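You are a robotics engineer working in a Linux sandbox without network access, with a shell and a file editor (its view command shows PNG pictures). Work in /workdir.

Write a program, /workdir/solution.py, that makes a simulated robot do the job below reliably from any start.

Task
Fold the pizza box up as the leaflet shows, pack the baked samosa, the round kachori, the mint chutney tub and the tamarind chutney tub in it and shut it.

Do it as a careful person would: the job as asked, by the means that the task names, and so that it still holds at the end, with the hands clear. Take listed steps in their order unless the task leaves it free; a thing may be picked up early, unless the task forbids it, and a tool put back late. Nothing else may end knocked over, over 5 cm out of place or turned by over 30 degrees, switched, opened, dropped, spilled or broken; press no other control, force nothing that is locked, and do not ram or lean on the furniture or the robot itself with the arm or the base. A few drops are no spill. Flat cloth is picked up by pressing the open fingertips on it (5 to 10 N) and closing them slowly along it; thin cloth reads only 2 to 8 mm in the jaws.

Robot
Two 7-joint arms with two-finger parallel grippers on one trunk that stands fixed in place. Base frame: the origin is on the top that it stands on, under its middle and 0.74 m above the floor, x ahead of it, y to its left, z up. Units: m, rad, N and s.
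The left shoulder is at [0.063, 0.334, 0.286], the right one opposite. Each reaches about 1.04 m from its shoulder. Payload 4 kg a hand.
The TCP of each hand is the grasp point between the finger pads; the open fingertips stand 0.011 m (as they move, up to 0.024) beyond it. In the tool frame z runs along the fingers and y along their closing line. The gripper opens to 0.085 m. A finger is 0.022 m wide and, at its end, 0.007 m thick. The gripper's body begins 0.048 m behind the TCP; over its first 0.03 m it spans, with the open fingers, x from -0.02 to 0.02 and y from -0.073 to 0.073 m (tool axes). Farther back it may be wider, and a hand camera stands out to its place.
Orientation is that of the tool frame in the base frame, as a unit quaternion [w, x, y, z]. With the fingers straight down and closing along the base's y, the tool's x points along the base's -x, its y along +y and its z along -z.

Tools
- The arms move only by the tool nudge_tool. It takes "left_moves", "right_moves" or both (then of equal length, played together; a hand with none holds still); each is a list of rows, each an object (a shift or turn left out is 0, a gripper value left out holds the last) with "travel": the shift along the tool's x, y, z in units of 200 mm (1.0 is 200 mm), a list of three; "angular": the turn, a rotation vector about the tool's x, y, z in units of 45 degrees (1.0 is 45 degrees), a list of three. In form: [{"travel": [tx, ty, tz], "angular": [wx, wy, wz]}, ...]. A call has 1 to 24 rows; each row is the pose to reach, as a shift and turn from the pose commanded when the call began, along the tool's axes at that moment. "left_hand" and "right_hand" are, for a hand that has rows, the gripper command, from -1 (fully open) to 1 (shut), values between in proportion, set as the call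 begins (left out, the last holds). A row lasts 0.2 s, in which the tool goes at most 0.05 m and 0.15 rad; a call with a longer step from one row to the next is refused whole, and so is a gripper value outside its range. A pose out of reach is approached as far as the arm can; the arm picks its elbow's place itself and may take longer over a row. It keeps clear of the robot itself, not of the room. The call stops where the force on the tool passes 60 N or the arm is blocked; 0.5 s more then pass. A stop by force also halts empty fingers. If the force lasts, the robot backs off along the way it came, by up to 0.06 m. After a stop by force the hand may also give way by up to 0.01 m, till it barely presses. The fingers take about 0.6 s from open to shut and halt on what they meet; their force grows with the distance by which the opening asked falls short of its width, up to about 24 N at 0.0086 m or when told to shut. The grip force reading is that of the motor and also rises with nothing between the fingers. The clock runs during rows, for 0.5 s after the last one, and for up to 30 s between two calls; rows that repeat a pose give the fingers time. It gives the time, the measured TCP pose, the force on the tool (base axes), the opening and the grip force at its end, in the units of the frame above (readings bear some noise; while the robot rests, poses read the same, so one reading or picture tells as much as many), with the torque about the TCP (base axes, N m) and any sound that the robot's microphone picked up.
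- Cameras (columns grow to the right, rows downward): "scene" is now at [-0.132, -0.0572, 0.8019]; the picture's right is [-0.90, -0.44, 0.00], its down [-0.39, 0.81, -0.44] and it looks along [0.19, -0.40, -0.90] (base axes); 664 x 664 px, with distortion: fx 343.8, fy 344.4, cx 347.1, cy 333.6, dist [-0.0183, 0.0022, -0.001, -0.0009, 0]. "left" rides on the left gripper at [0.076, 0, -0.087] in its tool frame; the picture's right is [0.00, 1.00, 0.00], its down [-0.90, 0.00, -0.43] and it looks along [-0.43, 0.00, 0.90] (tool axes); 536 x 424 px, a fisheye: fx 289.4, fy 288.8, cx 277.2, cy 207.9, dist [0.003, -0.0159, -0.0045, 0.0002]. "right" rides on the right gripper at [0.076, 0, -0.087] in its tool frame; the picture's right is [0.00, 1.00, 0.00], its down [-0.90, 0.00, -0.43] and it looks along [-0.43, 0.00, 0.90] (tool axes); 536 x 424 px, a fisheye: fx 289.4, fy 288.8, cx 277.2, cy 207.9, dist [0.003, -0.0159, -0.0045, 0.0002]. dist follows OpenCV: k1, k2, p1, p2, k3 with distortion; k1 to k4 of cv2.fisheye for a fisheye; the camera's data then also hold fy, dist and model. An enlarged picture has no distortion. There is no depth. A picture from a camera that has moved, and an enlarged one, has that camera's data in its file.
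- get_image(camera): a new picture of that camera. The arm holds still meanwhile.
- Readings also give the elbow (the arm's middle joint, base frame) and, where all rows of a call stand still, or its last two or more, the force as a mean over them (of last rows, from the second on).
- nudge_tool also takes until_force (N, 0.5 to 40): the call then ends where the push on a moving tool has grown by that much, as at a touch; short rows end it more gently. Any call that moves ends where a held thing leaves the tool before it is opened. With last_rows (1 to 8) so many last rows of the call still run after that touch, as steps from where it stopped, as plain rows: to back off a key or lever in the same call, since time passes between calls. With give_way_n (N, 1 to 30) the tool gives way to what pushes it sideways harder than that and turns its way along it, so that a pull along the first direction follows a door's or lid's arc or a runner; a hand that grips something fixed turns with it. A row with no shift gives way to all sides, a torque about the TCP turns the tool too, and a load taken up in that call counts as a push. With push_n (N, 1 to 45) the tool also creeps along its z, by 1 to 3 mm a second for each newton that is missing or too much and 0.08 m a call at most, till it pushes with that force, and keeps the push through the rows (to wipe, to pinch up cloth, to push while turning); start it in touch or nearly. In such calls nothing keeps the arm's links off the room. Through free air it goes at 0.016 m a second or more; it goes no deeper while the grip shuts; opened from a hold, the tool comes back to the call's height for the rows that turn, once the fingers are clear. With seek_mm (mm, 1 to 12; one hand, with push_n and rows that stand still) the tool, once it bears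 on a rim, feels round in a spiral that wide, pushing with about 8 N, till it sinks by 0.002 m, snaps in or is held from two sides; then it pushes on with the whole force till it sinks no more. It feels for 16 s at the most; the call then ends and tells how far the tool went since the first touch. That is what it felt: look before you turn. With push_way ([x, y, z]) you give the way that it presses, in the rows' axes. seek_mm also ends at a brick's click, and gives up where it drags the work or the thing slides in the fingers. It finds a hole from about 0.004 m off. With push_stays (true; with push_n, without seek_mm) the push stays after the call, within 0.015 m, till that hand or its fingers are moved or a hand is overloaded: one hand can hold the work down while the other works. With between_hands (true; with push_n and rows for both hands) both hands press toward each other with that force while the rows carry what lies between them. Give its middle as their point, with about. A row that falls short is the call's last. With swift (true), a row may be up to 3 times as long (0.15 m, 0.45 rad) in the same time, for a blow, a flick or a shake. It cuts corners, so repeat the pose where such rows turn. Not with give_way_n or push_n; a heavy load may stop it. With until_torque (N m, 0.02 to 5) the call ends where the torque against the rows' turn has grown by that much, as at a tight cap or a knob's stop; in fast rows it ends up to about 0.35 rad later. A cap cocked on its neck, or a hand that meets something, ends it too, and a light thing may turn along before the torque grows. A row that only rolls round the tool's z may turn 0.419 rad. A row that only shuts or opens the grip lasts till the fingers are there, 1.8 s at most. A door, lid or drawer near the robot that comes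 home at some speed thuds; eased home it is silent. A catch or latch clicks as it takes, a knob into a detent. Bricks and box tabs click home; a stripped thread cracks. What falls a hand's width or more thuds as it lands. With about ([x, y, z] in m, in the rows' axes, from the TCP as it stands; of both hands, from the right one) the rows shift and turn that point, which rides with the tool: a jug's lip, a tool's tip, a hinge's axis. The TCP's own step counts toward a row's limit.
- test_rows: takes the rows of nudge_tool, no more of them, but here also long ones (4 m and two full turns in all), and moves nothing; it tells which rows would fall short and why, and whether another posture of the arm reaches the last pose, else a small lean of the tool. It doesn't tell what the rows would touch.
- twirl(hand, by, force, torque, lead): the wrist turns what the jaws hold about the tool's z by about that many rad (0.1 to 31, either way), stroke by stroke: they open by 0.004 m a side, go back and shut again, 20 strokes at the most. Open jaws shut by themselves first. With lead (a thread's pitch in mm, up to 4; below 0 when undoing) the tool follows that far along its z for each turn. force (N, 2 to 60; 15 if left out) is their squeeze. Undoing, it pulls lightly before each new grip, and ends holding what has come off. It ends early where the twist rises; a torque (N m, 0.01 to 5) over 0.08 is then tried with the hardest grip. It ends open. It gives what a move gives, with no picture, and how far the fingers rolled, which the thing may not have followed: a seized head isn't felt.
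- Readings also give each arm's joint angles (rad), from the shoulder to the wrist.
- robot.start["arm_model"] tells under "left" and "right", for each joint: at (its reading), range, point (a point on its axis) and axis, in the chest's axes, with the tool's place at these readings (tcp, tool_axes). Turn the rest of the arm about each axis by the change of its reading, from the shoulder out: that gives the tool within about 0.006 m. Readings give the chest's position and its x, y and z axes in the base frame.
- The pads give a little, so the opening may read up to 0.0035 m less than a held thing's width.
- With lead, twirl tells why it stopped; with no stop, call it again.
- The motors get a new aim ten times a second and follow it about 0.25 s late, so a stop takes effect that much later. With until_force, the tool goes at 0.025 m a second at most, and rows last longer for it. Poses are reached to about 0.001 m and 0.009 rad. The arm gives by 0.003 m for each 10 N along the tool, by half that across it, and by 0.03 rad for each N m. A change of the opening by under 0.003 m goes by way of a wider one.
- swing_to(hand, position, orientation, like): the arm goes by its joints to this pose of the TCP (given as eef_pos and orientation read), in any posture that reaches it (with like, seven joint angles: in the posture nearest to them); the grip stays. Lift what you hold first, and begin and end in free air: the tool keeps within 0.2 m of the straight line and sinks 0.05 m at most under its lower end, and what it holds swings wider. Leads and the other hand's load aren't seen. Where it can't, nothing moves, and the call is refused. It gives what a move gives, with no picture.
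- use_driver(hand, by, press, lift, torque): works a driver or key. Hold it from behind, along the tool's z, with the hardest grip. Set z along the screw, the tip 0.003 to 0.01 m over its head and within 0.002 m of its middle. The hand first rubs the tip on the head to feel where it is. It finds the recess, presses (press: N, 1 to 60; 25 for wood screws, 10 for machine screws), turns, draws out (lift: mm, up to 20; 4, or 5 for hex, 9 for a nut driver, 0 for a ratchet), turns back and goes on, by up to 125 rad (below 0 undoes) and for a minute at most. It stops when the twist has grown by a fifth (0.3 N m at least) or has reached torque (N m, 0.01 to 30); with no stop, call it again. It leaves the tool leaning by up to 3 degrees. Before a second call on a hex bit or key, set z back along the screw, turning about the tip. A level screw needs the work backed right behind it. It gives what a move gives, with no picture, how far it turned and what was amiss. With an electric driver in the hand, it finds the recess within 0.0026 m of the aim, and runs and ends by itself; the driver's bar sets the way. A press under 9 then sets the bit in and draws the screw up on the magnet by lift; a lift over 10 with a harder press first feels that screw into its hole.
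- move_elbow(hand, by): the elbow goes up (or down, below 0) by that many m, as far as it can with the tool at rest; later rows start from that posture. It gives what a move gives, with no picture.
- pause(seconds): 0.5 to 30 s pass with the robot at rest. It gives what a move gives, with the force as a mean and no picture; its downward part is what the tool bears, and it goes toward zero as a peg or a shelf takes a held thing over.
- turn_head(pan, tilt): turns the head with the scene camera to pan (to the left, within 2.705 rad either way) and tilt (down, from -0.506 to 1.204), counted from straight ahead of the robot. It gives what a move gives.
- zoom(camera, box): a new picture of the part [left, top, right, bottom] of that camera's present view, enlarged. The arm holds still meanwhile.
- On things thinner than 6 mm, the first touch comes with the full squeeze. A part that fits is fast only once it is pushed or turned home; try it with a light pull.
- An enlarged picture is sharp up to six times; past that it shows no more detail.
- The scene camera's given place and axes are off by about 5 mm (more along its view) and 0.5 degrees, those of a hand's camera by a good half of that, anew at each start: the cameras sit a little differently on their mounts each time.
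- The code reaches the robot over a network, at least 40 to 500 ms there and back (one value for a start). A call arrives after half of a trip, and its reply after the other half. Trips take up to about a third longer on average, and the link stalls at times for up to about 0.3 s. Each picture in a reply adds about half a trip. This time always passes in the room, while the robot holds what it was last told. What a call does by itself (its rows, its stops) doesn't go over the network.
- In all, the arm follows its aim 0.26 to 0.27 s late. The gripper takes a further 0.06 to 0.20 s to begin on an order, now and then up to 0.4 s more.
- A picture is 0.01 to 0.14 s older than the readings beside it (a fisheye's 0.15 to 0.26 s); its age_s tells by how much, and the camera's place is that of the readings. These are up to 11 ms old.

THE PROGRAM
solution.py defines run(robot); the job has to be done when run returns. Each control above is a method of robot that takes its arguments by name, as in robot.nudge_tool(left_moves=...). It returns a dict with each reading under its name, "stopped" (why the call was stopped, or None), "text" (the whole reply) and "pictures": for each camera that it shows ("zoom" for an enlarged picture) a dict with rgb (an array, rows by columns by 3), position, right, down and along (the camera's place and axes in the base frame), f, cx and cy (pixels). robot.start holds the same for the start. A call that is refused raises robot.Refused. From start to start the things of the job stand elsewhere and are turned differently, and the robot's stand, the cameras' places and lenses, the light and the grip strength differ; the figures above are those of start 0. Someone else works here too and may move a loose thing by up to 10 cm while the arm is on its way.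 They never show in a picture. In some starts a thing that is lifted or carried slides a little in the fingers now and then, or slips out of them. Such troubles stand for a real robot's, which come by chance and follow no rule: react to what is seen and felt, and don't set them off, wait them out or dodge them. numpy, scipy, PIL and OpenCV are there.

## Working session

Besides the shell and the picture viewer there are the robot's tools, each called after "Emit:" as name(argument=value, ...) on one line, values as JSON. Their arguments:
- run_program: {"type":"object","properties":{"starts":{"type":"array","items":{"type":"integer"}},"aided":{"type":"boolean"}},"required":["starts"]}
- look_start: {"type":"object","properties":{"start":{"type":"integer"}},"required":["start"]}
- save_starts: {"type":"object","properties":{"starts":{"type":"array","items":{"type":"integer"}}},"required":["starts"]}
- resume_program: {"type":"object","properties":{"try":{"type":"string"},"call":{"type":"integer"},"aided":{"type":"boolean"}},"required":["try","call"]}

Start 0 reads:
time_s: 0.0
left_eef_pos: [0.5414, -0.0476, 0.3316]
left_orientation: [0.0, 0.0, 1.0, 0.0]
left_ft_force: [0.1, -0.1, -0.5]
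left_moment: [-0.02, -0.03, -0.01]
left_grip_width: 0.0854
left_finger_force: 0.1
left_joint angles: [0.621, 0.815, -0.157, 0.552, 0.117, 1.778, 2.436]
left_elbow: [0.3147, 0.1551, 0.5757]
right_eef_pos: [0.4999, -0.5465, 0.2525]
right_orientation: [0.0, 0.0, 1.0, 0.0]
right_ft_force: [0.0, -0.1, 0.1]
right_moment: [0.0, -0.01, -0.01]
right_grip_width: 0.0853
right_finger_force: 0.1
right_joint angles: [-0.072, 0.513, 0.628, 1.435, -0.305, 1.292, -2.419]
right_elbow: [0.2694, -0.3534, 0.6469]
chest position: [-0.0, 0.0001, 0.2858]
chest axes: [[1.0, 0.0, 0.0], [0.0, 1.0, 0.0], [0.0, 0.0, 1.0]]
head pan, tilt: [-1.115, 1.115]
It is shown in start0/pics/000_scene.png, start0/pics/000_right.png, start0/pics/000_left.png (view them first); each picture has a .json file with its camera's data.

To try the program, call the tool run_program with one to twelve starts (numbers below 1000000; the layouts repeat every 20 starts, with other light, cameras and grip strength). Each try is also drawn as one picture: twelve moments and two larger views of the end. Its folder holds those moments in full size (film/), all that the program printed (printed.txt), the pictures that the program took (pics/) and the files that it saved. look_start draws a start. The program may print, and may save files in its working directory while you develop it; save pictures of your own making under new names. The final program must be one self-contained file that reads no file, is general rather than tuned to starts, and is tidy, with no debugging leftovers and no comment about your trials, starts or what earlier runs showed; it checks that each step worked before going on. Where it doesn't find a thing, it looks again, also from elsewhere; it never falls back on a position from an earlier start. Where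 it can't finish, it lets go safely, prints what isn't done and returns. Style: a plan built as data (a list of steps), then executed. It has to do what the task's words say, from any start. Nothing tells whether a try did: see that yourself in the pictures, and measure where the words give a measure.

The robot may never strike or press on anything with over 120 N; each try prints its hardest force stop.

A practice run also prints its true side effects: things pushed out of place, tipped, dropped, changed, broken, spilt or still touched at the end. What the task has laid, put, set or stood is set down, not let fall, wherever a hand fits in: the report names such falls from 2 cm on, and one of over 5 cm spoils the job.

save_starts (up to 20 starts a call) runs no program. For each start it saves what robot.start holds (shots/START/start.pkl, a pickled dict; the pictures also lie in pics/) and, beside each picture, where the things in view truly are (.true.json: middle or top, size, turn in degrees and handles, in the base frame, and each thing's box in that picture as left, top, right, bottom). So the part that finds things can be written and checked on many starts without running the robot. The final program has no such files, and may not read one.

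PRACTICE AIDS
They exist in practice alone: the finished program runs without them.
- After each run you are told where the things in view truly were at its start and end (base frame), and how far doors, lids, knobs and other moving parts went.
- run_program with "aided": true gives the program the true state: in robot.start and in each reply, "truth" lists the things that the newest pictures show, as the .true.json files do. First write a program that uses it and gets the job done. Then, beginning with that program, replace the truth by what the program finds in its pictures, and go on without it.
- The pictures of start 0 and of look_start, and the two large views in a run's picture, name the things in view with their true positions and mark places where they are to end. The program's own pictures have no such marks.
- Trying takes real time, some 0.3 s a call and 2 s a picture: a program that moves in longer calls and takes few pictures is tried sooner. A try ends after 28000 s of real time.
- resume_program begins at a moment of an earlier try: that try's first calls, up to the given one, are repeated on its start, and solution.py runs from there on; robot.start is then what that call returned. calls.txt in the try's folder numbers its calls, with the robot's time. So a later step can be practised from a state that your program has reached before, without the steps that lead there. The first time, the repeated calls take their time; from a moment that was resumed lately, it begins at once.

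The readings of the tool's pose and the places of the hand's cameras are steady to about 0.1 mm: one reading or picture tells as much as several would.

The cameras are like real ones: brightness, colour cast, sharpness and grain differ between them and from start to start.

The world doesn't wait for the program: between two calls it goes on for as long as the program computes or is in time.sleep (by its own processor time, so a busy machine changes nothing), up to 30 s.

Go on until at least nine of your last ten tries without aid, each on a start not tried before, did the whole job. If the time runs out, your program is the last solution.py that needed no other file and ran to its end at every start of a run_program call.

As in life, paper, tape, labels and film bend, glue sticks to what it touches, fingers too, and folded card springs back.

```bash
cd /workdir; ls -laR . | head -60; cat start0/pics/*.json; nproc; free -g; python3 -V
```

```text
.:
total 16
drwxr-xr-x  4 agent agent 4096 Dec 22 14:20 .
drwxr-xr-x 22 root  root  4096 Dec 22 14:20 ..
drwxr-xr-x  2 agent agent 4096 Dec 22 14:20 pics
drwxr-xr-x  3 agent agent 4096 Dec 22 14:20 start0

./pics:
total 8
drwxr-xr-x 2 agent agent 4096 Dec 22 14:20 .
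drwxr-xr-x 4 agent agent 4096 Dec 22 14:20 ..

./start0:
total 12
drwxr-xr-x 3 agent agent 4096 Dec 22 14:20 .
drwxr-xr-x 4 agent agent 4096 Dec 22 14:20 ..
drwxr-xr-x 2 agent agent 4096 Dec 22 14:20 pics

./start0/pics:
total 1088
drwxr-xr-x 2 agent agent   4096 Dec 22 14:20 .
drwxr-xr-x 3 agent agent   4096 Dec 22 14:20 ..
-rw-r--r-- 1 agent agent    272 Jan  1  1970 000_left.json
-rw-r--r-- 1 agent agent 266129 Jan  1  1970 000_left.png
-rw-r--r-- 1 agent agent    272 Jan  1  1970 000_right.json
-rw-r--r-- 1 agent agent 278907 Jan  1  1970 000_right.png
-rw-r--r-- 1 agent agent    279 Jan  1  1970 000_scene.json
-rw-r--r-- 1 agent agent 544485 Jan  1  1970 000_scene.png
{"position": [0.465, -0.0481, 0.4194], "right": [-0.0008, 1.0, -0.0003], "down": [0.9023, 0.0008, 0.4311], "along": [0.4311, 0.0001, -0.9023], "f": 289.4, "cx": 277.2, "cy": 207.9, "fy": 288.8, "dist": [0.003, -0.0159, -0.0045, 0.0002], "model": "fisheye", "age_s": 0.177}{"position": [0.4224, -0.547, 0.3401], "right": [-0.0006, 1.0, -0.0002], "down": [0.9025, 0.0005, 0.4307], "along": [0.4307, 0.0001, -0.9025], "f": 289.4, "cx": 277.2, "cy": 207.9, "fy": 288.8, "dist": [0.003, -0.0159, -0.0045, 0.0002], "model": "fisheye", "age_s": 0.203}{"position": [-0.132, -0.0572, 0.8019], "right": [-0.8984, -0.4392, 0.0], "down": [-0.3943, 0.8066, -0.4405], "along": [0.1934, -0.3957, -0.8978], "f": 343.8, "cx": 347.1, "cy": 333.6, "fy": 344.4, "dist": [-0.0183, 0.0022, -0.001, -0.0009, 0], "model": "radial", "age_s": 0.038}2
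               total        used        free      shared  buff/cache   available
Mem:               3           0           3           0           0           3
Swap:              0           0           0
Python 3.13.15
```

View /workdir/start0/pics/000_scene.png

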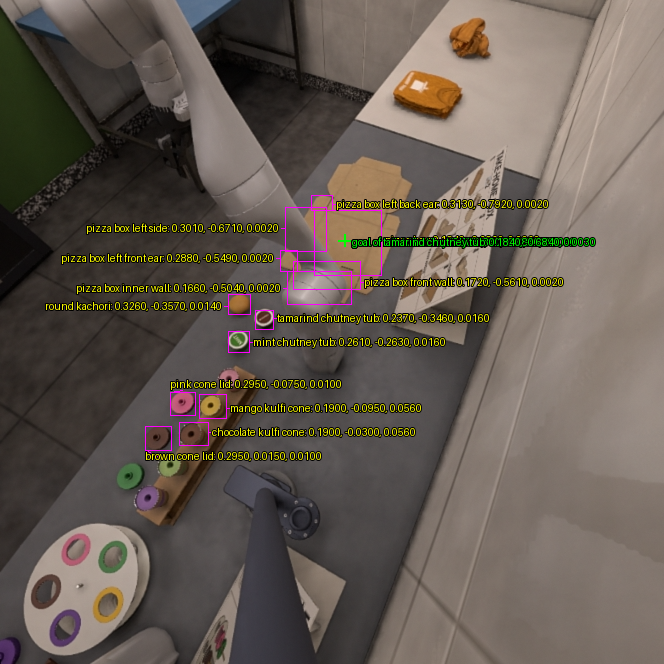

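View /workdir/start0/pics/000_right.png

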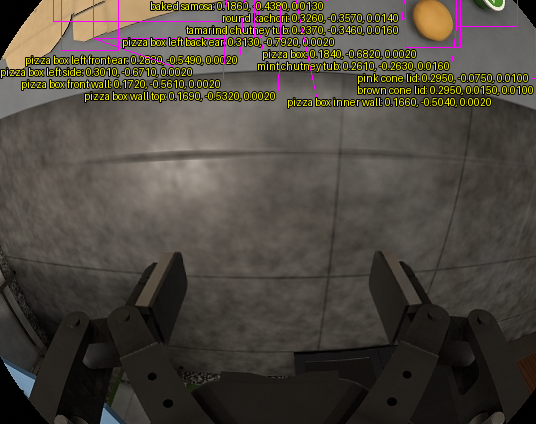

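View /workdir/start0/pics/000_left.png

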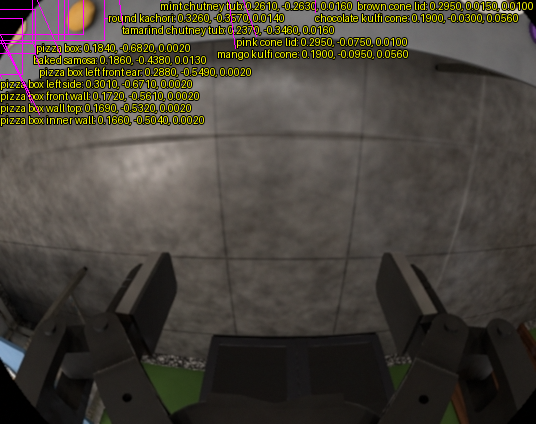

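Emit:
save_starts(starts=[0,1,2,3,4,5,6,7,8,9,10,11,12,13,14,15,16,17,18,19])

```text
shots/0: start.pkl, pics/000_scene.true.json, pics/000_right.true.json, pics/000_left.true.json
shots/1: start.pkl, pics/000_scene.true.json, pics/000_right.true.json, pics/000_left.true.json
shots/2: start.pkl, pics/000_scene.true.json, pics/000_right.true.json, pics/000_left.true.json
shots/3: start.pkl, pics/000_scene.true.json, pics/000_right.true.json, pics/000_left.true.json
shots/4: start.pkl, pics/000_scene.true.json, pics/000_right.true.json, pics/000_left.true.json
shots/5: start.pkl, pics/000_scene.true.json, pics/000_right.true.json, pics/000_left.true.json
shots/6: start.pkl, pics/000_scene.true.json, pics/000_right.true.json, pics/000_left.true.json
shots/7: start.pkl, pics/000_scene.true.json, pics/000_right.true.json, pics/000_left.true.json
shots/8: start.pkl, pics/000_scene.true.json, pics/000_right.true.json, pics/000_left.true.json
shots/9: start.pkl, pics/000_scene.true.json, pics/000_right.true.json, pics/000_left.true.json
shots/10: start.pkl, pics/000_scene.true.json, pics/000_right.true.json, pics/000_left.true.json
shots/11: start.pkl, pics/000_scene.true.json, pics/000_right.true.json, pics/000_left.true.json
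shots/12: start.pkl, pics/000_scene.true.json, pics/000_right.true.json, pics/000_left.true.json
shots/13: start.pkl, pics/000_scene.true.json, pics/000_right.true.json, pics/000_left.true.json
shots/14: start.pkl, pics/000_scene.true.json, pics/000_right.true.json, pics/000_left.true.json
shots/15: start.pkl, pics/000_scene.true.json, pics/000_right.true.json, pics/000_left.true.json
shots/16: start.pkl, pics/000_scene.true.json, pics/000_right.true.json, pics/000_left.true.json
shots/17: start.pkl, pics/000_scene.true.json, pics/000_right.true.json, pics/000_left.true.json
shots/18: start.pkl, pics/000_scene.true.json, pics/000_right.true.json, pics/000_left.true.json
shots/19: start.pkl, pics/000_scene.true.json, pics/000_right.true.json, pics/000_left.true.json
```

```bash
cd /workdir; ls shots/0 shots/0/pics; cat shots/0/pics/000_scene.true.json; echo; python3 -c "
import pickle
s=pickle.load(open('shots/0/start.pkl','rb'))
for k,v in s.items():
    if k=='pictures':
        for c,p in v.items(): print(c,{a:(b if a!='rgb' else b.shape) for a,b in p.items()})
    else: print(k,':',v)
"; pip list 2>/dev/null
```

```text
shots/0:
pics
start.pkl

shots/0/pics:
000_left.json
000_left.png
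000_left.true.json
000_right.json
000_right.png
000_right.true.json
000_scene.json
000_scene.png
000_scene.true.json
{"time_s": 0.0, "things": [{"name": "pizza box", "centre": [0.184, -0.682, 0.002], "size": [0.183, 0.193, 0.003], "yaw": -174.0, "tilt": 0, "foot_top_z": [0.0, 0.003], "box": [314, 210, 381, 275]}, {"name": "baked samosa", "centre": [0.186, -0.438, 0.013], "size": [0.058, 0.055, 0.026], "yaw": 79.0, "tilt": 0, "foot_top_z": [0.0, 0.026]}, {"name": "pizza box inside", "top": [0.184, -0.684, 0.003], "size": [0.156, 0.156], "yaw": -174.0}, {"name": "round kachori", "centre": [0.326, -0.357, 0.014], "size": [0.056, 0.053, 0.027], "yaw": 140.0, "tilt": 0, "foot_top_z": [0.0, 0.027], "box": [228, 294, 250, 314]}, {"name": "mint chutney tub", "centre": [0.261, -0.263, 0.016], "size": [0.048, 0.048, 0.032], "yaw": -21.0, "tilt": 0, "foot_top_z": [0.0, 0.032], "box": [228, 331, 249, 352]}, {"name": "tamarind chutney tub", "centre": [0.237, -0.346, 0.016], "size": [0.048, 0.048, 0.032], "yaw": 64.0, "tilt": 0, "foot_top_z": [0.0, 0.032], "box": [255, 310, 273, 329]}, {"name": "pizza box left front ear", "centre": [0.288, -0.549, 0.002], "handles": [[0.276, -0.527, 0.002]], "moves": "turns", "axis": [0.99, 0.1, 0.0], "pivot": [0.292, -0.578, 0.002], "now": -0.0, "shut_open": [90.0, 0.0], "box": [280, 250, 297, 271]}, {"name": "pizza box left side", "centre": [0.301, -0.671, 0.002], "moves": "turns", "axis": [0.1, -0.99, 0.0], "pivot": [0.275, -0.673, 0.002], "now": 0.0, "shut_open": [90.0, 0.0], "box": [285, 207, 326, 251]}, {"name": "pizza box left back ear", "centre": [0.313, -0.792, 0.002], "handles": [[0.305, -0.815, 0.002]], "moves": "turns", "axis": [-0.99, -0.1, 0.0], "pivot": [0.311, -0.763, 0.002], "now": 0.0, "shut_open": [90.0, 0.0], "box": [311, 195, 332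, 210]}, {"name": "pink cone lid", "centre": [0.295, -0.075, 0.01], "size": [0.052, 0.052, 0.019], "yaw": 90.0, "tilt": 0, "foot_top_z": [0.0, 0.019], "box": [170, 392, 195, 415]}, {"name": "brown cone lid", "centre": [0.295, 0.015, 0.01], "size": [0.052, 0.052, 0.019], "yaw": 90.0, "tilt": 0, "foot_top_z": [0.0, 0.019], "box": [145, 426, 171, 450]}, {"name": "pizza box front wall", "centre": [0.172, -0.561, 0.002], "moves": "turns", "axis": [0.99, 0.1, 0.0], "pivot": [0.174, -0.586, 0.002], "now": -0.0, "shut_open": [90.0, 0.0], "box": [293, 261, 360, 289]}, {"name": "pizza box wall top", "centre": [0.169, -0.532, 0.002], "moves": "turns", "axis": [0.99, 0.1, 0.0], "pivot": [0.169, -0.536, 0.002], "now": -0.0, "shut_open": [90.0, 0.0]}, {"name": "pizza box inner wall", "centre": [0.166, -0.504, 0.002], "handles": [[0.164, -0.487, 0.002]], "moves": "turns", "axis": [0.99, 0.1, 0.0], "pivot": [0.169, -0.529, 0.002], "now": 0.0, "shut_open": [90.0, 0.0], "box": [287, 271, 351, 304]}, {"name": "chocolate kulfi cone", "centre": [0.19, -0.03, 0.056], "size": [0.044, 0.044, 0.1], "yaw": 90.0, "tilt": 0, "foot_top_z": [0.006, 0.106], "box": [179, 422, 208, 445]}, {"name": "mango kulfi cone", "centre": [0.19, -0.095, 0.056], "size": [0.044, 0.044, 0.1], "yaw": 90.0, "tilt": 0, "foot_top_z": [0.006, 0.106], "box": [199, 394, 226, 418]}]}
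stopped : None
text : time_s: 0.0
left_eef_pos: [0.5414, -0.0476, 0.3316]
left_orientation: [0.0, 0.0, 1.0, 0.0]
left_ft_force: [0.1, -0.1, -0.5]
left_moment: [-0.02, -0.03, -0.01]
left_grip_width: 0.0854
left_finger_force: 0.1
left_joint angles: [0.621, 0.815, -0.157, 0.552, 0.117, 1.778, 2.436]
left_elbow: [0.3147, 0.1551, 0.5757]
right_eef_pos: [0.4999, -0.5465, 0.2525]
right_orientation: [0.0, 0.0, 1.0, 0.0]
right_ft_force: [0.0, -0.1, 0.1]
right_moment: [0.0, -0.01, -0.01]
right_grip_width: 0.0853
right_finger_force: 0.1
right_joint angles: [-0.072, 0.513, 0.628, 1.435, -0.305, 1.292, -2.419]
right_elbow: [0.2694, -0.3534, 0.6469]
chest position: [-0.0, 0.0001, 0.2858]
chest axes: [[1.0, 0.0, 0.0], [0.0, 1.0, 0.0], [0.0, 0.0, 1.0]]
head pan, tilt: [-1.115, 1.115]
time_s : 0.0
left_eef_pos : [0.5414, -0.0476, 0.3316]
left_orientation : [0.0, 0.0, 1.0, 0.0]
left_ft_force : [0.1, -0.1, -0.5]
left_moment : [-0.02, -0.03, -0.01]
left_grip_width : 0.0854
left_finger_force : 0.1
left_joint angles : [0.621, 0.815, -0.157, 0.552, 0.117, 1.778, 2.436]
left_elbow : [0.3147, 0.1551, 0.5757]
right_eef_pos : [0.4999, -0.5465, 0.2525]
right_orientation : [0.0, 0.0, 1.0, 0.0]
right_ft_force : [0.0, -0.1, 0.1]
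right_moment : [0.0, -0.01, -0.01]
right_grip_width : 0.0853
right_finger_force : 0.1
right_joint angles : [-0.072, 0.513, 0.628, 1.435, -0.305, 1.292, -2.419]
right_elbow : [0.2694, -0.3534, 0.6469]
chest position : [-0.0, 0.0001, 0.2858]
chest axes : [[1.0, 0.0, 0.0], [0.0, 1.0, 0.0], [0.0, 0.0, 1.0]]
head pan, tilt : [-1.115, 1.115]
scene {'position': array([-0.132 , -0.0572,  0.8019]), 'right': array([-0.8984, -0.4392,  0.    ]), 'down': array([-0.3943,  0.8066, -0.4405]), 'along': array([ 0.1934, -0.3957, -0.8978]), 'f': 343.8, 'cx': 347.1, 'cy': 333.6, 'fy': 344.4, 'dist': array([-0.0183,  0.0022, -0.001 , -0.0009,  0.    ]), 'model': 'radial', 'age_s': 0.038, 'rgb': (664, 664, 3)}
right {'position': array([ 0.4224, -0.547 ,  0.3401]), 'right': array([-6.e-04,  1.e+00, -2.e-04]), 'down': array([9.025e-01, 5.000e-04, 4.307e-01]), 'along': array([ 4.307e-01,  1.000e-04, -9.025e-01]), 'f': 289.4, 'cx': 277.2, 'cy': 207.9, 'fy': 288.8, 'dist': array([ 0.003 , -0.0159, -0.0045,  0.0002]), 'model': 'fisheye', 'age_s': 0.203, 'rgb': (424, 536, 3)}
left {'position': array([ 0.465 , -0.0481,  0.4194]), 'right': array([-8.e-04,  1.e+00, -3.e-04]), 'down': array([9.023e-01, 8.000e-04, 4.311e-01]), 'along': array([ 4.311e-01,  1.000e-04, -9.023e-01]), 'f': 289.4, 'cx': 277.2, 'cy': 207.9, 'fy': 288.8, 'dist': array([ 0.003 , -0.0159, -0.0045,  0.0002]), 'model': 'fisheye', 'age_s': 0.177, 'rgb': (424, 536, 3)}
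arm_model : {'left': {'at': [0.62081, 0.81472, -0.15743, 0.55222, 0.11676, 1.77936, 2.43613], 'range': [[-3.05433, 3.05433], [-2.19911, 2.19911], [-3.05433, 3.05433], [0.03491, 2.53073], [-3.05433, 3.05433], [-2.04204, 2.04204], [-3.05433, 3.05433]], 'point': [[0.06, 0.33, -0.1283], [0.0631, 0.3344, 0.0], [0.1913, 0.2505, 0.1444], [0.3116, 0.1568, 0.2895], [0.4627, 0.0199, 0.3334], [0.5415, -0.0474, 0.3553], [0.5414, -0.0475, 0.1879]], 'axis': [[0.0, 0.0, -1.0], [0.5817, 0.8134, 0.0], [0.5917, -0.4232, 0.6861], [0.662, 0.7408, -0.1141], [0.7451, -0.634, 0.2073], [0.6481, 0.7616, -0.0002], [0.0001, -0.0003, -1.0]], 'slides': [False, False, False, False, False, False, False], 'tcp': [0.5414, -0.0476, 0.0458], 'tool_axes': [[-1.0, -0.0005, -0.0001], [-0.0005, 1.0, -0.0003], [0.0001, -0.0003, -1.0]]}, 'right': {'at': [-0.07191, 0.51382, 0.62867, 1.43396, -0.30543, 1.29189, -2.41868], 'range': [[-3.05433, 3.05433], [-2.19911, 2.19911], [-3.05433, 3.05433], [0.03491, 2.53073], [-3.05433, 3.05433], [-2.04204, 2.04204], [-3.05433, 3.05433]], 'point': [[0.06, -0.33, -0.1283], [0.0596, -0.3354, 0.0], [0.1623, -0.3492, 0.1833], [0.2691, -0.3517, 0.3646], [0.4229, -0.4794, 0.3054], [0.4994, -0.5466, 0.2763], [0.4996, -0.5465, 0.1088]], 'axis': [[0.0, 0.0, 1.0], [0.0719, 0.9974, 0.0], [-0.4902, 0.0353, -0.8709], [0.569, 0.7699, -0.2891], [-0.7209, 0.6361, 0.2751], [0.6616, 0.7498, 0.0001], [-0.0002, 0.0001, 1.0]], 'slides': [False, False, False, False, False, False, False], 'tcp': [0.4996, -0.5465, -0.0332], 'tool_axes': [[-1.0, 0.0, -0.0002], [0.0, 1.0, -0.0001], [0.0002, -0.0001, -1.0]]}}
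```

```bash
cd /workdir; python3 -c "
import pickle,json
for i in range(20):
    s=pickle.load(open(f'shots/{i}/start.pkl','rb'))
    T={}
    for c in ['scene','left','right']:
        for t in json.load(open(f'shots/{i}/pics/000_{c}.true.json'))['things']: T[t['name']]=t
    print(i,'L',s['left_eef_pos'],'R',s['right_eef_pos'],s['right_orientation'],s['head pan, tilt'],s['chest position'],s['pictures']['scene']['position'],s['pictures']['scene']['rgb'].shape,s['pictures']['right']['rgb'].shape)
    for n in T:
        t=T[n]
        if 'size' in t and 'centre' in t: print('    ',n,t['centre'],t['size'],t['yaw'])
    print('    ',[n for n in T if 'size' not in T[n]])
"; python3 -c "
import cv2,numpy,scipy,PIL;print(cv2.__version__,numpy.__version__,scipy.__version__,PIL.__version__)
import importlib
for m in ['mujoco','matplotlib','sklearn','torch','skimage']:
    try: importlib.import_module(m);print(m,'ok')
    except Exception as e: print(m,'no')
"
```

```text
0 L [0.5414, -0.0476, 0.3316] R [0.4999, -0.5465, 0.2525] [0.0, 0.0, 1.0, 0.0] [-1.115, 1.115] [-0.0, 0.0001, 0.2858] [-0.132  -0.0572  0.8019] (664, 664, 3) (424, 536, 3)
     pizza box [0.184, -0.682, 0.002] [0.183, 0.193, 0.003] -174.0
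     baked samosa [0.186, -0.438, 0.013] [0.058, 0.055, 0.026] 79.0
     round kachori [0.326, -0.357, 0.014] [0.056, 0.053, 0.027] 140.0
     mint chutney tub [0.261, -0.263, 0.016] [0.048, 0.048, 0.032] -21.0
     tamarind chutney tub [0.237, -0.346, 0.016] [0.048, 0.048, 0.032] 64.0
     pink cone lid [0.295, -0.075, 0.01] [0.052, 0.052, 0.019] 90.0
     brown cone lid [0.295, 0.015, 0.01] [0.052, 0.052, 0.019] 90.0
     chocolate kulfi cone [0.19, -0.03, 0.056] [0.044, 0.044, 0.1] 90.0
     mango kulfi cone [0.19, -0.095, 0.056] [0.044, 0.044, 0.1] 90.0
     ['pizza box left front ear', 'pizza box left side', 'pizza box left back ear', 'pizza box front wall', 'pizza box wall top', 'pizza box inner wall']
1 L [0.3741, -0.0404, 0.2768] R [0.3866, -0.549, 0.3072] [0.0, 0.0, 1.0, 0.0] [-0.67, 1.201] [0.0001, -0.0001, 0.2857] [-0.1152 -0.0355  0.7967] (664, 664, 3) (424, 536, 3)
     pizza box [0.2, -0.533, 0.002] [0.183, 0.193, 0.003] -168.0
     baked samosa [0.17, -0.098, 0.013] [0.058, 0.055, 0.026] 115.0
     round kachori [0.019, -0.104, 0.014] [0.056, 0.053, 0.027] -154.0
     mint chutney tub [0.116, -0.201, 0.016] [0.048, 0.048, 0.032] -94.0
     tamarind chutney tub [0.283, -0.161, 0.016] [0.048, 0.048, 0.032] -174.0
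     rose kulfi cone [0.19, 0.04, 0.056] [0.044, 0.044, 0.1] 90.0
     mango kulfi cone [0.19, 0.105, 0.056] [0.044, 0.044, 0.1] 90.0
     pink cone lid [0.295, 0.125, 0.01] [0.052, 0.052, 0.019] 90.0
     chocolate kulfi cone [0.19, 0.17, 0.056] [0.044, 0.044, 0.1] 90.0
     brown cone lid [0.295, 0.215, 0.01] [0.052, 0.052, 0.019] 90.0
     ['pizza box left side', 'pizza box left back ear', 'pizza box left front ear', 'pizza box back wall', 'pizza box left lid wing']
2 L [0.3762, -0.0031, 0.2495] R [0.4001, -0.5053, 0.3185] [0.0, 0.0, 1.0, 0.0] [-0.23, 1.201] [0.0, -0.0003, 0.2857] [-0.1044 -0.013   0.7967] (664, 664, 3) (424, 536, 3)
     pizza box [0.243, -0.358, 0.002] [0.183, 0.193, 0.003] 167.0
     baked samosa [0.271, 0.038, 0.013] [0.058, 0.055, 0.026] 5.0
     round kachori [0.348, 0.154, 0.014] [0.056, 0.053, 0.027] -44.0
     mint chutney tub [0.146, 0.121, 0.016] [0.048, 0.048, 0.032] 84.0
     tamarind chutney tub [0.184, -0.106, 0.016] [0.048, 0.048, 0.032] 110.0
     rose kulfi cone [0.19, 0.24, 0.056] [0.044, 0.044, 0.1] 90.0
     ['pizza box inner wall', 'pizza box left back ear', 'pizza box wall top', 'pizza box left side', 'pizza box left lid wing', 'pizza box front wall', 'pizza box left front ear', 'pizza box back wall', 'pizza box lid']
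3 L [0.5334, 0.3918, 0.3011] R [0.3762, -0.0114, 0.2673] [0.0, 0.0, 1.0, 0.0] [-0.084, 1.223] [-0.0001, 0.0001, 0.2858] [-0.1038 -0.0046  0.7924] (664, 664, 3) (424, 536, 3)
     pizza box [0.246, -0.214, 0.002] [0.183, 0.193, 0.003] -4.0
     baked samosa [0.037, 0.167, 0.013] [0.058, 0.055, 0.026] -169.0
     round kachori [0.287, 0.276, 0.014] [0.056, 0.053, 0.027] 102.0
     mint chutney tub [0.167, 0.204, 0.016] [0.048, 0.048, 0.032] -11.0
     tamarind chutney tub [0.356, 0.193, 0.016] [0.048, 0.048, 0.032] -114.0
     pink cone lid [0.295, 0.425, 0.01] [0.052, 0.052, 0.019] 90.0
     brown cone lid [0.295, 0.515, 0.01] [0.052, 0.052, 0.019] 90.0
     ['pizza box right lid wing', 'pizza box right back ear', 'pizza box lid', 'pizza box back wall', 'pizza box lid flap', 'pizza box right side', 'pizza box left lid wing', 'pizza box left back ear']
4 L [0.5427, -0.0288, 0.2849] R [0.4901, -0.4798, 0.2752] [0.0, 0.0, 1.0, 0.0] [-0.344, 1.108] [-0.0, 0.0001, 0.2858] [-0.0997 -0.0216  0.8023] (664, 664, 3) (424, 536, 3)
     pizza box [0.242, -0.309, 0.002] [0.183, 0.193, 0.003] -165.0
     baked samosa [0.185, 0.033, 0.013] [0.058, 0.055, 0.026] 23.0
     round kachori [0.094, -0.053, 0.014] [0.056, 0.053, 0.027] 7.0
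     mint chutney tub [0.355, -0.079, 0.016] [0.048, 0.048, 0.032] 98.0
     tamarind chutney tub [0.19, 0.127, 0.016] [0.048, 0.048, 0.032] 11.0
     ['pizza box left lid wing', 'pizza box left back ear', 'pizza box lid', 'pizza box back wall', 'pizza box lid flap', 'pizza box left side', 'pizza box left front ear', 'pizza box right lid wing', 'pizza box right back ear']
5 L [0.4534, -0.0762, 0.3423] R [0.0643, -0.801, 0.2753] [0.0, 0.0, 1.0, 0.0] [-0.942, 0.993] [-0.0, 0.0001, 0.286] [-0.1176 -0.0582  0.8101] (664, 664, 3) (424, 536, 3)
     pizza box [0.202, -0.785, 0.002] [0.183, 0.193, 0.003] 162.0
     baked samosa [0.197, -0.498, 0.013] [0.058, 0.055, 0.026] 30.0
     round kachori [0.29, -0.45, 0.014] [0.056, 0.053, 0.027] -104.0
     mint chutney tub [0.193, -0.337, 0.016] [0.048, 0.048, 0.032] -132.0
     tamarind chutney tub [0.303, -0.327, 0.016] [0.048, 0.048, 0.032] -55.0
     box leaflet [-0.063, -0.661, 0.133] [0.42, 0.193, 0.265] 84.0
     pink cone lid [0.295, -0.075, 0.01] [0.052, 0.052, 0.019] 90.0
     ['pizza box right side', 'pizza box right back ear', 'pizza box back wall', 'pizza box right front ear', 'pizza box right lid wing', 'pizza box front wall', 'pizza box lid', 'pizza box wall top']
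6 L [0.373, -0.0481, 0.2439] R [0.402, -0.5843, 0.2862] [0.0, 0.0, 1.0, 0.0] [-0.942, 1.131] [-0.0, -0.0, 0.2858] [-0.1233 -0.0505  0.8008] (664, 664, 3) (424, 536, 3)
     pizza box [0.229, -0.205, 0.002] [0.183, 0.193, 0.003] 40.0
     baked samosa [0.391, -0.587, 0.013] [0.058, 0.055, 0.026] 84.0
     round kachori [0.312, -0.436, 0.014] [0.056, 0.053, 0.027] -15.0
     mint chutney tub [0.189, -0.515, 0.016] [0.048, 0.048, 0.032] 85.0
     tamarind chutney tub [0.439, -0.362, 0.016] [0.048, 0.048, 0.032] 166.0
     box leaflet [0.391, -0.011, 0.133] [0.42, 0.193, 0.265] -50.0
     rose kulfi cone [0.53, -0.587, 0.056] [0.044, 0.044, 0.1] -45.0
     mango kulfi cone [0.576, -0.633, 0.056] [0.044, 0.044, 0.1] -45.0
     chocolate kulfi cone [0.622, -0.679, 0.056] [0.044, 0.044, 0.1] -45.0
     pink cone lid [0.516, -0.721, 0.01] [0.052, 0.052, 0.019] -45.0
     ['pizza box right side', 'pizza box right back ear', 'pizza box right front ear', 'pizza box back wall', 'pizza box right lid wing']
7 L [0.3952, 0.2353, 0.3146] R [0.4481, -0.1048, 0.2321] [0.001, 0.0, 1.0, 0.0] [-0.133, 1.002] [-0.0, -0.0, 0.2857] [-0.0892 -0.0095  0.8094] (664, 664, 3) (424, 536, 3)
     pizza box [0.18, -0.152, 0.002] [0.183, 0.193, 0.003] 169.0
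     baked samosa [0.145, 0.118, 0.013] [0.058, 0.055, 0.026] -156.0
     round kachori [0.352, 0.093, 0.014] [0.056, 0.053, 0.027] 93.0
     mint chutney tub [0.13, 0.218, 0.016] [0.048, 0.048, 0.032] 18.0
     tamarind chutney tub [0.322, 0.194, 0.016] [0.048, 0.048, 0.032] 107.0
     rose kulfi cone [0.19, 0.34, 0.056] [0.044, 0.044, 0.1] 90.0
     mango kulfi cone [0.19, 0.405, 0.056] [0.044, 0.044, 0.1] 90.0
     pink cone lid [0.295, 0.425, 0.01] [0.052, 0.052, 0.019] 90.0
     chocolate kulfi cone [0.19, 0.47, 0.056] [0.044, 0.044, 0.1] 90.0
     ['pizza box left front ear', 'pizza box left side', 'pizza box front wall', 'pizza box wall top', 'pizza box left back ear', 'pizza box inner wall']
8 L [0.3727, -0.0512, 0.3371] R [0.4407, -0.6099, 0.2859] [0.0, 0.0, 1.0, -0.001] [-0.613, 1.082] [-0.0001, 0.0001, 0.2857] [-0.106  -0.038   0.8039] (664, 664, 3) (424, 536, 3)
     pizza box [0.244, -0.487, 0.002] [0.183, 0.193, 0.003] -162.0
     baked samosa [0.236, -0.061, 0.013] [0.058, 0.055, 0.026] 86.0
     round kachori [0.121, -0.23, 0.014] [0.056, 0.053, 0.027] 93.0
     mint chutney tub [0.336, -0.199, 0.016] [0.048, 0.048, 0.032] 100.0
     tamarind chutney tub [0.115, -0.156, 0.016] [0.048, 0.048, 0.032] 0.0
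     rose kulfi cone [0.19, 0.04, 0.056] [0.044, 0.044, 0.1] 90.0
     mango kulfi cone [0.19, 0.105, 0.056] [0.044, 0.044, 0.1] 90.0
     pink cone lid [0.295, 0.125, 0.01] [0.052, 0.052, 0.019] 90.0
     ['pizza box left back ear', 'pizza box left lid wing', 'pizza box back wall', 'pizza box lid', 'pizza box left side', 'pizza box lid flap', 'pizza box right lid wing']
9 L [0.5392, -0.0671, 0.3137] R [0.439, -0.6109, 0.2616] [0.0, 0.0, 1.0, 0.0] [-0.611, 0.827] [-0.0, 0.0001, 0.286] [-0.093  -0.0468  0.8229] (664, 664, 3) (424, 536, 3)
     pizza box [0.282, -0.629, 0.002] [0.183, 0.193, 0.003] -172.0
     baked samosa [0.269, -0.36, 0.013] [0.058, 0.055, 0.026] 152.0
     round kachori [0.176, -0.362, 0.014] [0.056, 0.053, 0.027] -123.0
     mint chutney tub [0.356, -0.322, 0.016] [0.048, 0.048, 0.032] -6.0
     tamarind chutney tub [0.225, -0.259, 0.016] [0.048, 0.048, 0.032] 66.0
     ['pizza box left side', 'pizza box left back ear', 'pizza box left front ear', 'pizza box back wall', 'pizza box front wall', 'pizza box wall top', 'pizza box inner wall', 'pizza box left lid wing', 'pizza box right side', 'pizza box lid']
10 L [0.5393, -0.0671, 0.3159] R [0.4122, -0.6294, 0.3055] [0.0, 0.0, 1.0, 0.0] [-0.686, 0.96] [-0.0001, -0.0, 0.2858] [-0.1027 -0.0469  0.8125] (664, 664, 3) (424, 536, 3)
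     pizza box [0.264, -0.534, 0.002] [0.183, 0.193, 0.003] -163.0
     baked samosa [0.139, -0.104, 0.013] [0.058, 0.055, 0.026] 7.0
     round kachori [0.263, -0.083, 0.014] [0.056, 0.053, 0.027] 146.0
     mint chutney tub [0.096, -0.23, 0.016] [0.048, 0.048, 0.032] 35.0
     tamarind chutney tub [0.239, -0.21, 0.016] [0.048, 0.048, 0.032] -42.0
     ['pizza box left back ear', 'pizza box left lid wing', 'pizza box back wall', 'pizza box left side', 'pizza box lid', 'pizza box right back ear', 'pizza box lid flap', 'pizza box right lid wing', 'pizza box left front ear', 'pizza box right side']
11 L [0.5528, 0.456, 0.272] R [0.4591, -0.0259, 0.2412] [0.0, 0.0, 1.0, 0.0] [0.037, 1.114] [-0.0002, 0.0, 0.2859] [-0.0963  0.0023  0.8019] (664, 664, 3) (424, 536, 3)
     pizza box [0.233, 0.261, 0.002] [0.183, 0.193, 0.003] 1.0
     baked samosa [0.12, 0.08, 0.013] [0.058, 0.055, 0.026] 83.0
     round kachori [0.149, -0.204, 0.014] [0.056, 0.053, 0.027] -114.0
     mint chutney tub [0.113, -0.043, 0.016] [0.048, 0.048, 0.032] 100.0
     tamarind chutney tub [0.203, -0.103, 0.016] [0.048, 0.048, 0.032] -165.0
     box leaflet [0.512, 0.138, 0.133] [0.42, 0.193, 0.265] -90.0
     ['pizza box right front ear', 'pizza box inner wall', 'pizza box right back ear', 'pizza box right lid wing', 'pizza box wall top', 'pizza box front wall', 'pizza box right side', 'pizza box lid', 'pizza box back wall']
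12 L [0.5432, -0.014, 0.3124] R [0.4786, -0.5805, 0.2606] [0.0, 0.0, 1.0, 0.0] [-0.855, 1.075] [0.0002, 0.0001, 0.2858] [-0.1164 -0.0501  0.8044] (664, 664, 3) (424, 536, 3)
     pizza box [0.186, -0.532, 0.002] [0.183, 0.193, 0.003] 171.0
     baked samosa [0.211, -0.254, 0.013] [0.058, 0.055, 0.026] -60.0
     round kachori [0.362, -0.249, 0.014] [0.056, 0.053, 0.027] -175.0
     mint chutney tub [0.028, -0.135, 0.016] [0.048, 0.048, 0.032] -169.0
     tamarind chutney tub [0.346, -0.149, 0.016] [0.048, 0.048, 0.032] 110.0
     pink cone lid [0.295, 0.125, 0.01] [0.052, 0.052, 0.019] 90.0
     rose kulfi cone [0.19, 0.04, 0.056] [0.044, 0.044, 0.1] 90.0
     ['pizza box left side', 'pizza box left back ear', 'pizza box left front ear', 'pizza box left lid wing', 'pizza box back wall', 'pizza box front wall', 'pizza box wall top', 'pizza box inner wall']
13 L [0.4527, 0.0808, 0.2717] R [0.4707, -0.3397, 0.2626] [0.001, 0.0, 1.0, 0.0] [-0.131, 1.042] [-0.0, -0.0001, 0.2858] [-0.0917 -0.0089  0.8067] (664, 664, 3) (424, 536, 3)
     pizza box [0.27, -0.238, 0.002] [0.183, 0.193, 0.003] 171.0
     baked samosa [0.245, -0.006, 0.013] [0.058, 0.055, 0.026] -109.0
     round kachori [0.119, 0.114, 0.014] [0.056, 0.053, 0.027] -120.0
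     mint chutney tub [0.227, 0.092, 0.016] [0.048, 0.048, 0.032] 62.0
     tamarind chutney tub [0.164, 0.242, 0.016] [0.048, 0.048, 0.032] -52.0
     rose kulfi cone [0.19, 0.34, 0.056] [0.044, 0.044, 0.1] 90.0
     ['pizza box left back ear', 'pizza box left side', 'pizza box left lid wing', 'pizza box left front ear', 'pizza box back wall', 'pizza box inner wall', 'pizza box wall top', 'pizza box front wall', 'pizza box lid']
14 L [0.5396, -0.0647, 0.3217] R [0.4937, -0.5405, 0.29] [0.0, 0.0, 1.0, 0.0] [-1.211, 0.958] [0.0001, 0.0, 0.2858] [-0.134  -0.0694  0.8126] (664, 664, 3) (424, 536, 3)
     pizza box [0.156, -0.715, 0.002] [0.183, 0.193, 0.003] -174.0
     baked samosa [0.256, -0.463, 0.013] [0.058, 0.055, 0.026] -115.0
     round kachori [0.218, -0.263, 0.014] [0.056, 0.053, 0.027] 96.0
     mint chutney tub [0.351, -0.612, 0.016] [0.048, 0.048, 0.032] 50.0
     tamarind chutney tub [0.348, -0.452, 0.016] [0.048, 0.048, 0.032] -151.0
     pink cone lid [0.295, -0.075, 0.01] [0.052, 0.052, 0.019] 90.0
     brown cone lid [0.295, 0.015, 0.01] [0.052, 0.052, 0.019] 90.0
     mango kulfi cone [0.19, -0.095, 0.056] [0.044, 0.044, 0.1] 90.0
     chocolate kulfi cone [0.19, -0.03, 0.056] [0.044, 0.044, 0.1] 90.0
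     rose kulfi cone [0.19, -0.16, 0.056] [0.044, 0.044, 0.1] 90.0
     pistachio kulfi cone [0.19, 0.035, 0.056] [0.044, 0.044, 0.1] 90.0
     ['pizza box left front ear', 'pizza box left side']
15 L [0.3732, -0.0496, 0.2385] R [0.4382, -0.4979, 0.3029] [0.0, 0.0, 1.0, 0.0] [-0.82, 1.148] [-0.0002, -0.0, 0.2859] [-0.1183 -0.0447  0.7997] (664, 664, 3) (424, 536, 3)
     pizza box [0.201, -0.502, 0.002] [0.183, 0.193, 0.003] 170.0
     baked samosa [0.322, -0.184, 0.013] [0.058, 0.055, 0.026] -27.0
     round kachori [0.094, -0.191, 0.014] [0.056, 0.053, 0.027] 160.0
     mint chutney tub [0.237, -0.204, 0.016] [0.048, 0.048, 0.032] -10.0
     tamarind chutney tub [0.245, -0.079, 0.016] [0.048, 0.048, 0.032] -62.0
     rose kulfi cone [0.19, 0.04, 0.056] [0.044, 0.044, 0.1] 90.0
     mango kulfi cone [0.19, 0.105, 0.056] [0.044, 0.044, 0.1] 90.0
     pink cone lid [0.295, 0.125, 0.01] [0.052, 0.052, 0.019] 90.0
     chocolate kulfi cone [0.19, 0.17, 0.056] [0.044, 0.044, 0.1] 90.0
     brown cone lid [0.295, 0.215, 0.01] [0.052, 0.052, 0.019] 90.0
     cone holder [0.19, 0.17, 0.026] [0.34, 0.07, 0.052] 90.0
     pistachio kulfi cone [0.19, 0.235, 0.056] [0.044, 0.044, 0.1] 90.0
     ['pizza box left side', 'pizza box left front ear', 'pizza box left back ear']
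16 L [0.5414, -0.047, 0.3019] R [0.4371, -0.586, 0.3173] [0.0, 0.0, 1.0, 0.0] [-0.829, 0.946] [0.0001, 0.0001, 0.2858] [-0.1094 -0.0553  0.8135] (664, 664, 3) (424, 536, 3)
     pizza box [0.225, -0.689, 0.002] [0.183, 0.193, 0.003] -159.0
     baked samosa [0.328, -0.235, 0.013] [0.058, 0.055, 0.026] 67.0
     round kachori [0.223, -0.3, 0.014] [0.056, 0.053, 0.027] 13.0
     mint chutney tub [0.291, -0.396, 0.016] [0.048, 0.048, 0.032] -130.0
     tamarind chutney tub [0.19, -0.411, 0.016] [0.048, 0.048, 0.032] 142.0
     pink cone lid [0.295, -0.075, 0.01] [0.052, 0.052, 0.019] 90.0
     brown cone lid [0.295, 0.015, 0.01] [0.052, 0.052, 0.019] 90.0
     chocolate kulfi cone [0.19, -0.03, 0.056] [0.044, 0.044, 0.1] 90.0
     ['pizza box left side', 'pizza box left front ear', 'pizza box left back ear', 'pizza box front wall', 'pizza box wall top', 'pizza box back wall', 'pizza box inner wall']
17 L [0.373, -0.0493, 0.273] R [0.4278, -0.4666, 0.3055] [0.0, 0.0, 1.0, 0.0] [-0.815, 1.15] [-0.0, -0.0001, 0.2857] [-0.1181 -0.0444  0.7996] (664, 664, 3) (424, 536, 3)
     pizza box [0.234, -0.543, 0.002] [0.183, 0.193, 0.003] -152.0
     baked samosa [0.353, -0.339, 0.013] [0.058, 0.055, 0.026] 41.0
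     round kachori [0.279, -0.221, 0.014] [0.056, 0.053, 0.027] -155.0
     mint chutney tub [0.257, -0.132, 0.016] [0.048, 0.048, 0.032] -117.0
     tamarind chutney tub [0.08, -0.095, 0.016] [0.048, 0.048, 0.032] -161.0
     rose kulfi cone [0.19, 0.04, 0.056] [0.044, 0.044, 0.1] 90.0
     mango kulfi cone [0.19, 0.105, 0.056] [0.044, 0.044, 0.1] 90.0
     pink cone lid [0.295, 0.125, 0.01] [0.052, 0.052, 0.019] 90.0
     chocolate kulfi cone [0.19, 0.17, 0.056] [0.044, 0.044, 0.1] 90.0
     brown cone lid [0.295, 0.215, 0.01] [0.052, 0.052, 0.019] 90.0
     cone holder [0.19, 0.17, 0.026] [0.34, 0.07, 0.052] 90.0
     ['pizza box left side', 'pizza box left back ear', 'pizza box left front ear', 'pizza box back wall']
18 L [0.3758, -0.0169, 0.2784] R [0.4345, -0.494, 0.2612] [0.0, 0.0, 1.0, 0.0] [-0.028, 1.201] [-0.0002, 0.0001, 0.2857] [-0.1028 -0.0016  0.7967] (664, 664, 3) (424, 536, 3)
     pizza box [0.167, 0.166, 0.002] [0.183, 0.193, 0.003] 0.0
     baked samosa [0.147, -0.156, 0.013] [0.058, 0.055, 0.026] -70.0
     round kachori [0.243, -0.298, 0.014] [0.056, 0.053, 0.027] 97.0
     mint chutney tub [0.029, -0.189, 0.016] [0.048, 0.048, 0.032] 150.0
     tamarind chutney tub [0.145, -0.268, 0.016] [0.048, 0.048, 0.032] -35.0
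     chocolate kulfi cone [0.16, -0.52, 0.056] [0.044, 0.044, 0.1] -90.0
     mango kulfi cone [0.16, -0.455, 0.056] [0.044, 0.044, 0.1] -90.0
     pistachio kulfi cone [0.16, -0.585, 0.056] [0.044, 0.044, 0.1] -90.0
     rose kulfi cone [0.16, -0.39, 0.056] [0.044, 0.044, 0.1] -90.0
     box leaflet [0.446, 0.278, 0.133] [0.42, 0.193, 0.265] -100.0
     ['pizza box right front ear', 'pizza box right side', 'pizza box inner wall', 'pizza box wall top', 'pizza box front wall']
19 L [0.4598, -0.0002, 0.2539] R [0.418, -0.4793, 0.2777] [0.0, 0.0, 1.0, 0.0] [-0.649, 1.171] [0.0, -0.0001, 0.2858] [-0.1126 -0.036   0.7984] (664, 664, 3) (424, 536, 3)
     pizza box [0.203, -0.198, 0.002] [0.183, 0.193, 0.003] 46.0
     baked samosa [0.21, -0.497, 0.013] [0.058, 0.055, 0.026] 14.0
     round kachori [0.309, -0.455, 0.014] [0.056, 0.053, 0.027] -147.0
     mint chutney tub [0.316, -0.562, 0.016] [0.048, 0.048, 0.032] 111.0
     tamarind chutney tub [0.383, -0.488, 0.016] [0.048, 0.048, 0.032] 54.0
     box leaflet [0.412, -0.037, 0.133] [0.42, 0.193, 0.265] -43.0
     rose kulfi cone [0.53, -0.587, 0.056] [0.044, 0.044, 0.1] -45.0
     mango kulfi cone [0.576, -0.633, 0.056] [0.044, 0.044, 0.1] -45.0
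     chocolate kulfi cone [0.622, -0.679, 0.056] [0.044, 0.044, 0.1] -45.0
     ['pizza box right side', 'pizza box inner wall', 'pizza box right front ear', 'pizza box wall top', 'pizza box front wall', 'pizza box left front ear']
4.12.0 2.3.5 1.16.1 12.3.0
mujoco ok
matplotlib no
sklearn no
torch no
skimage no
```

```bash
cd /workdir; mkdir -p my; python3 -c "
import pickle,numpy as np
from PIL import Image
for k in range(2):
    ims=[np.array(Image.fromarray(pickle.load(open(f'shots/{i}/start.pkl','rb'))['pictures']['scene']['rgb']).resize((500,500))) for i in range(k*9,k*9+9)]
    Image.fromarray(np.vstack([np.hstack(ims[j*3:j*3+3]) for j in range(3)])).save(f'my/m{k}.png')
"
```

```text
(no output)
```

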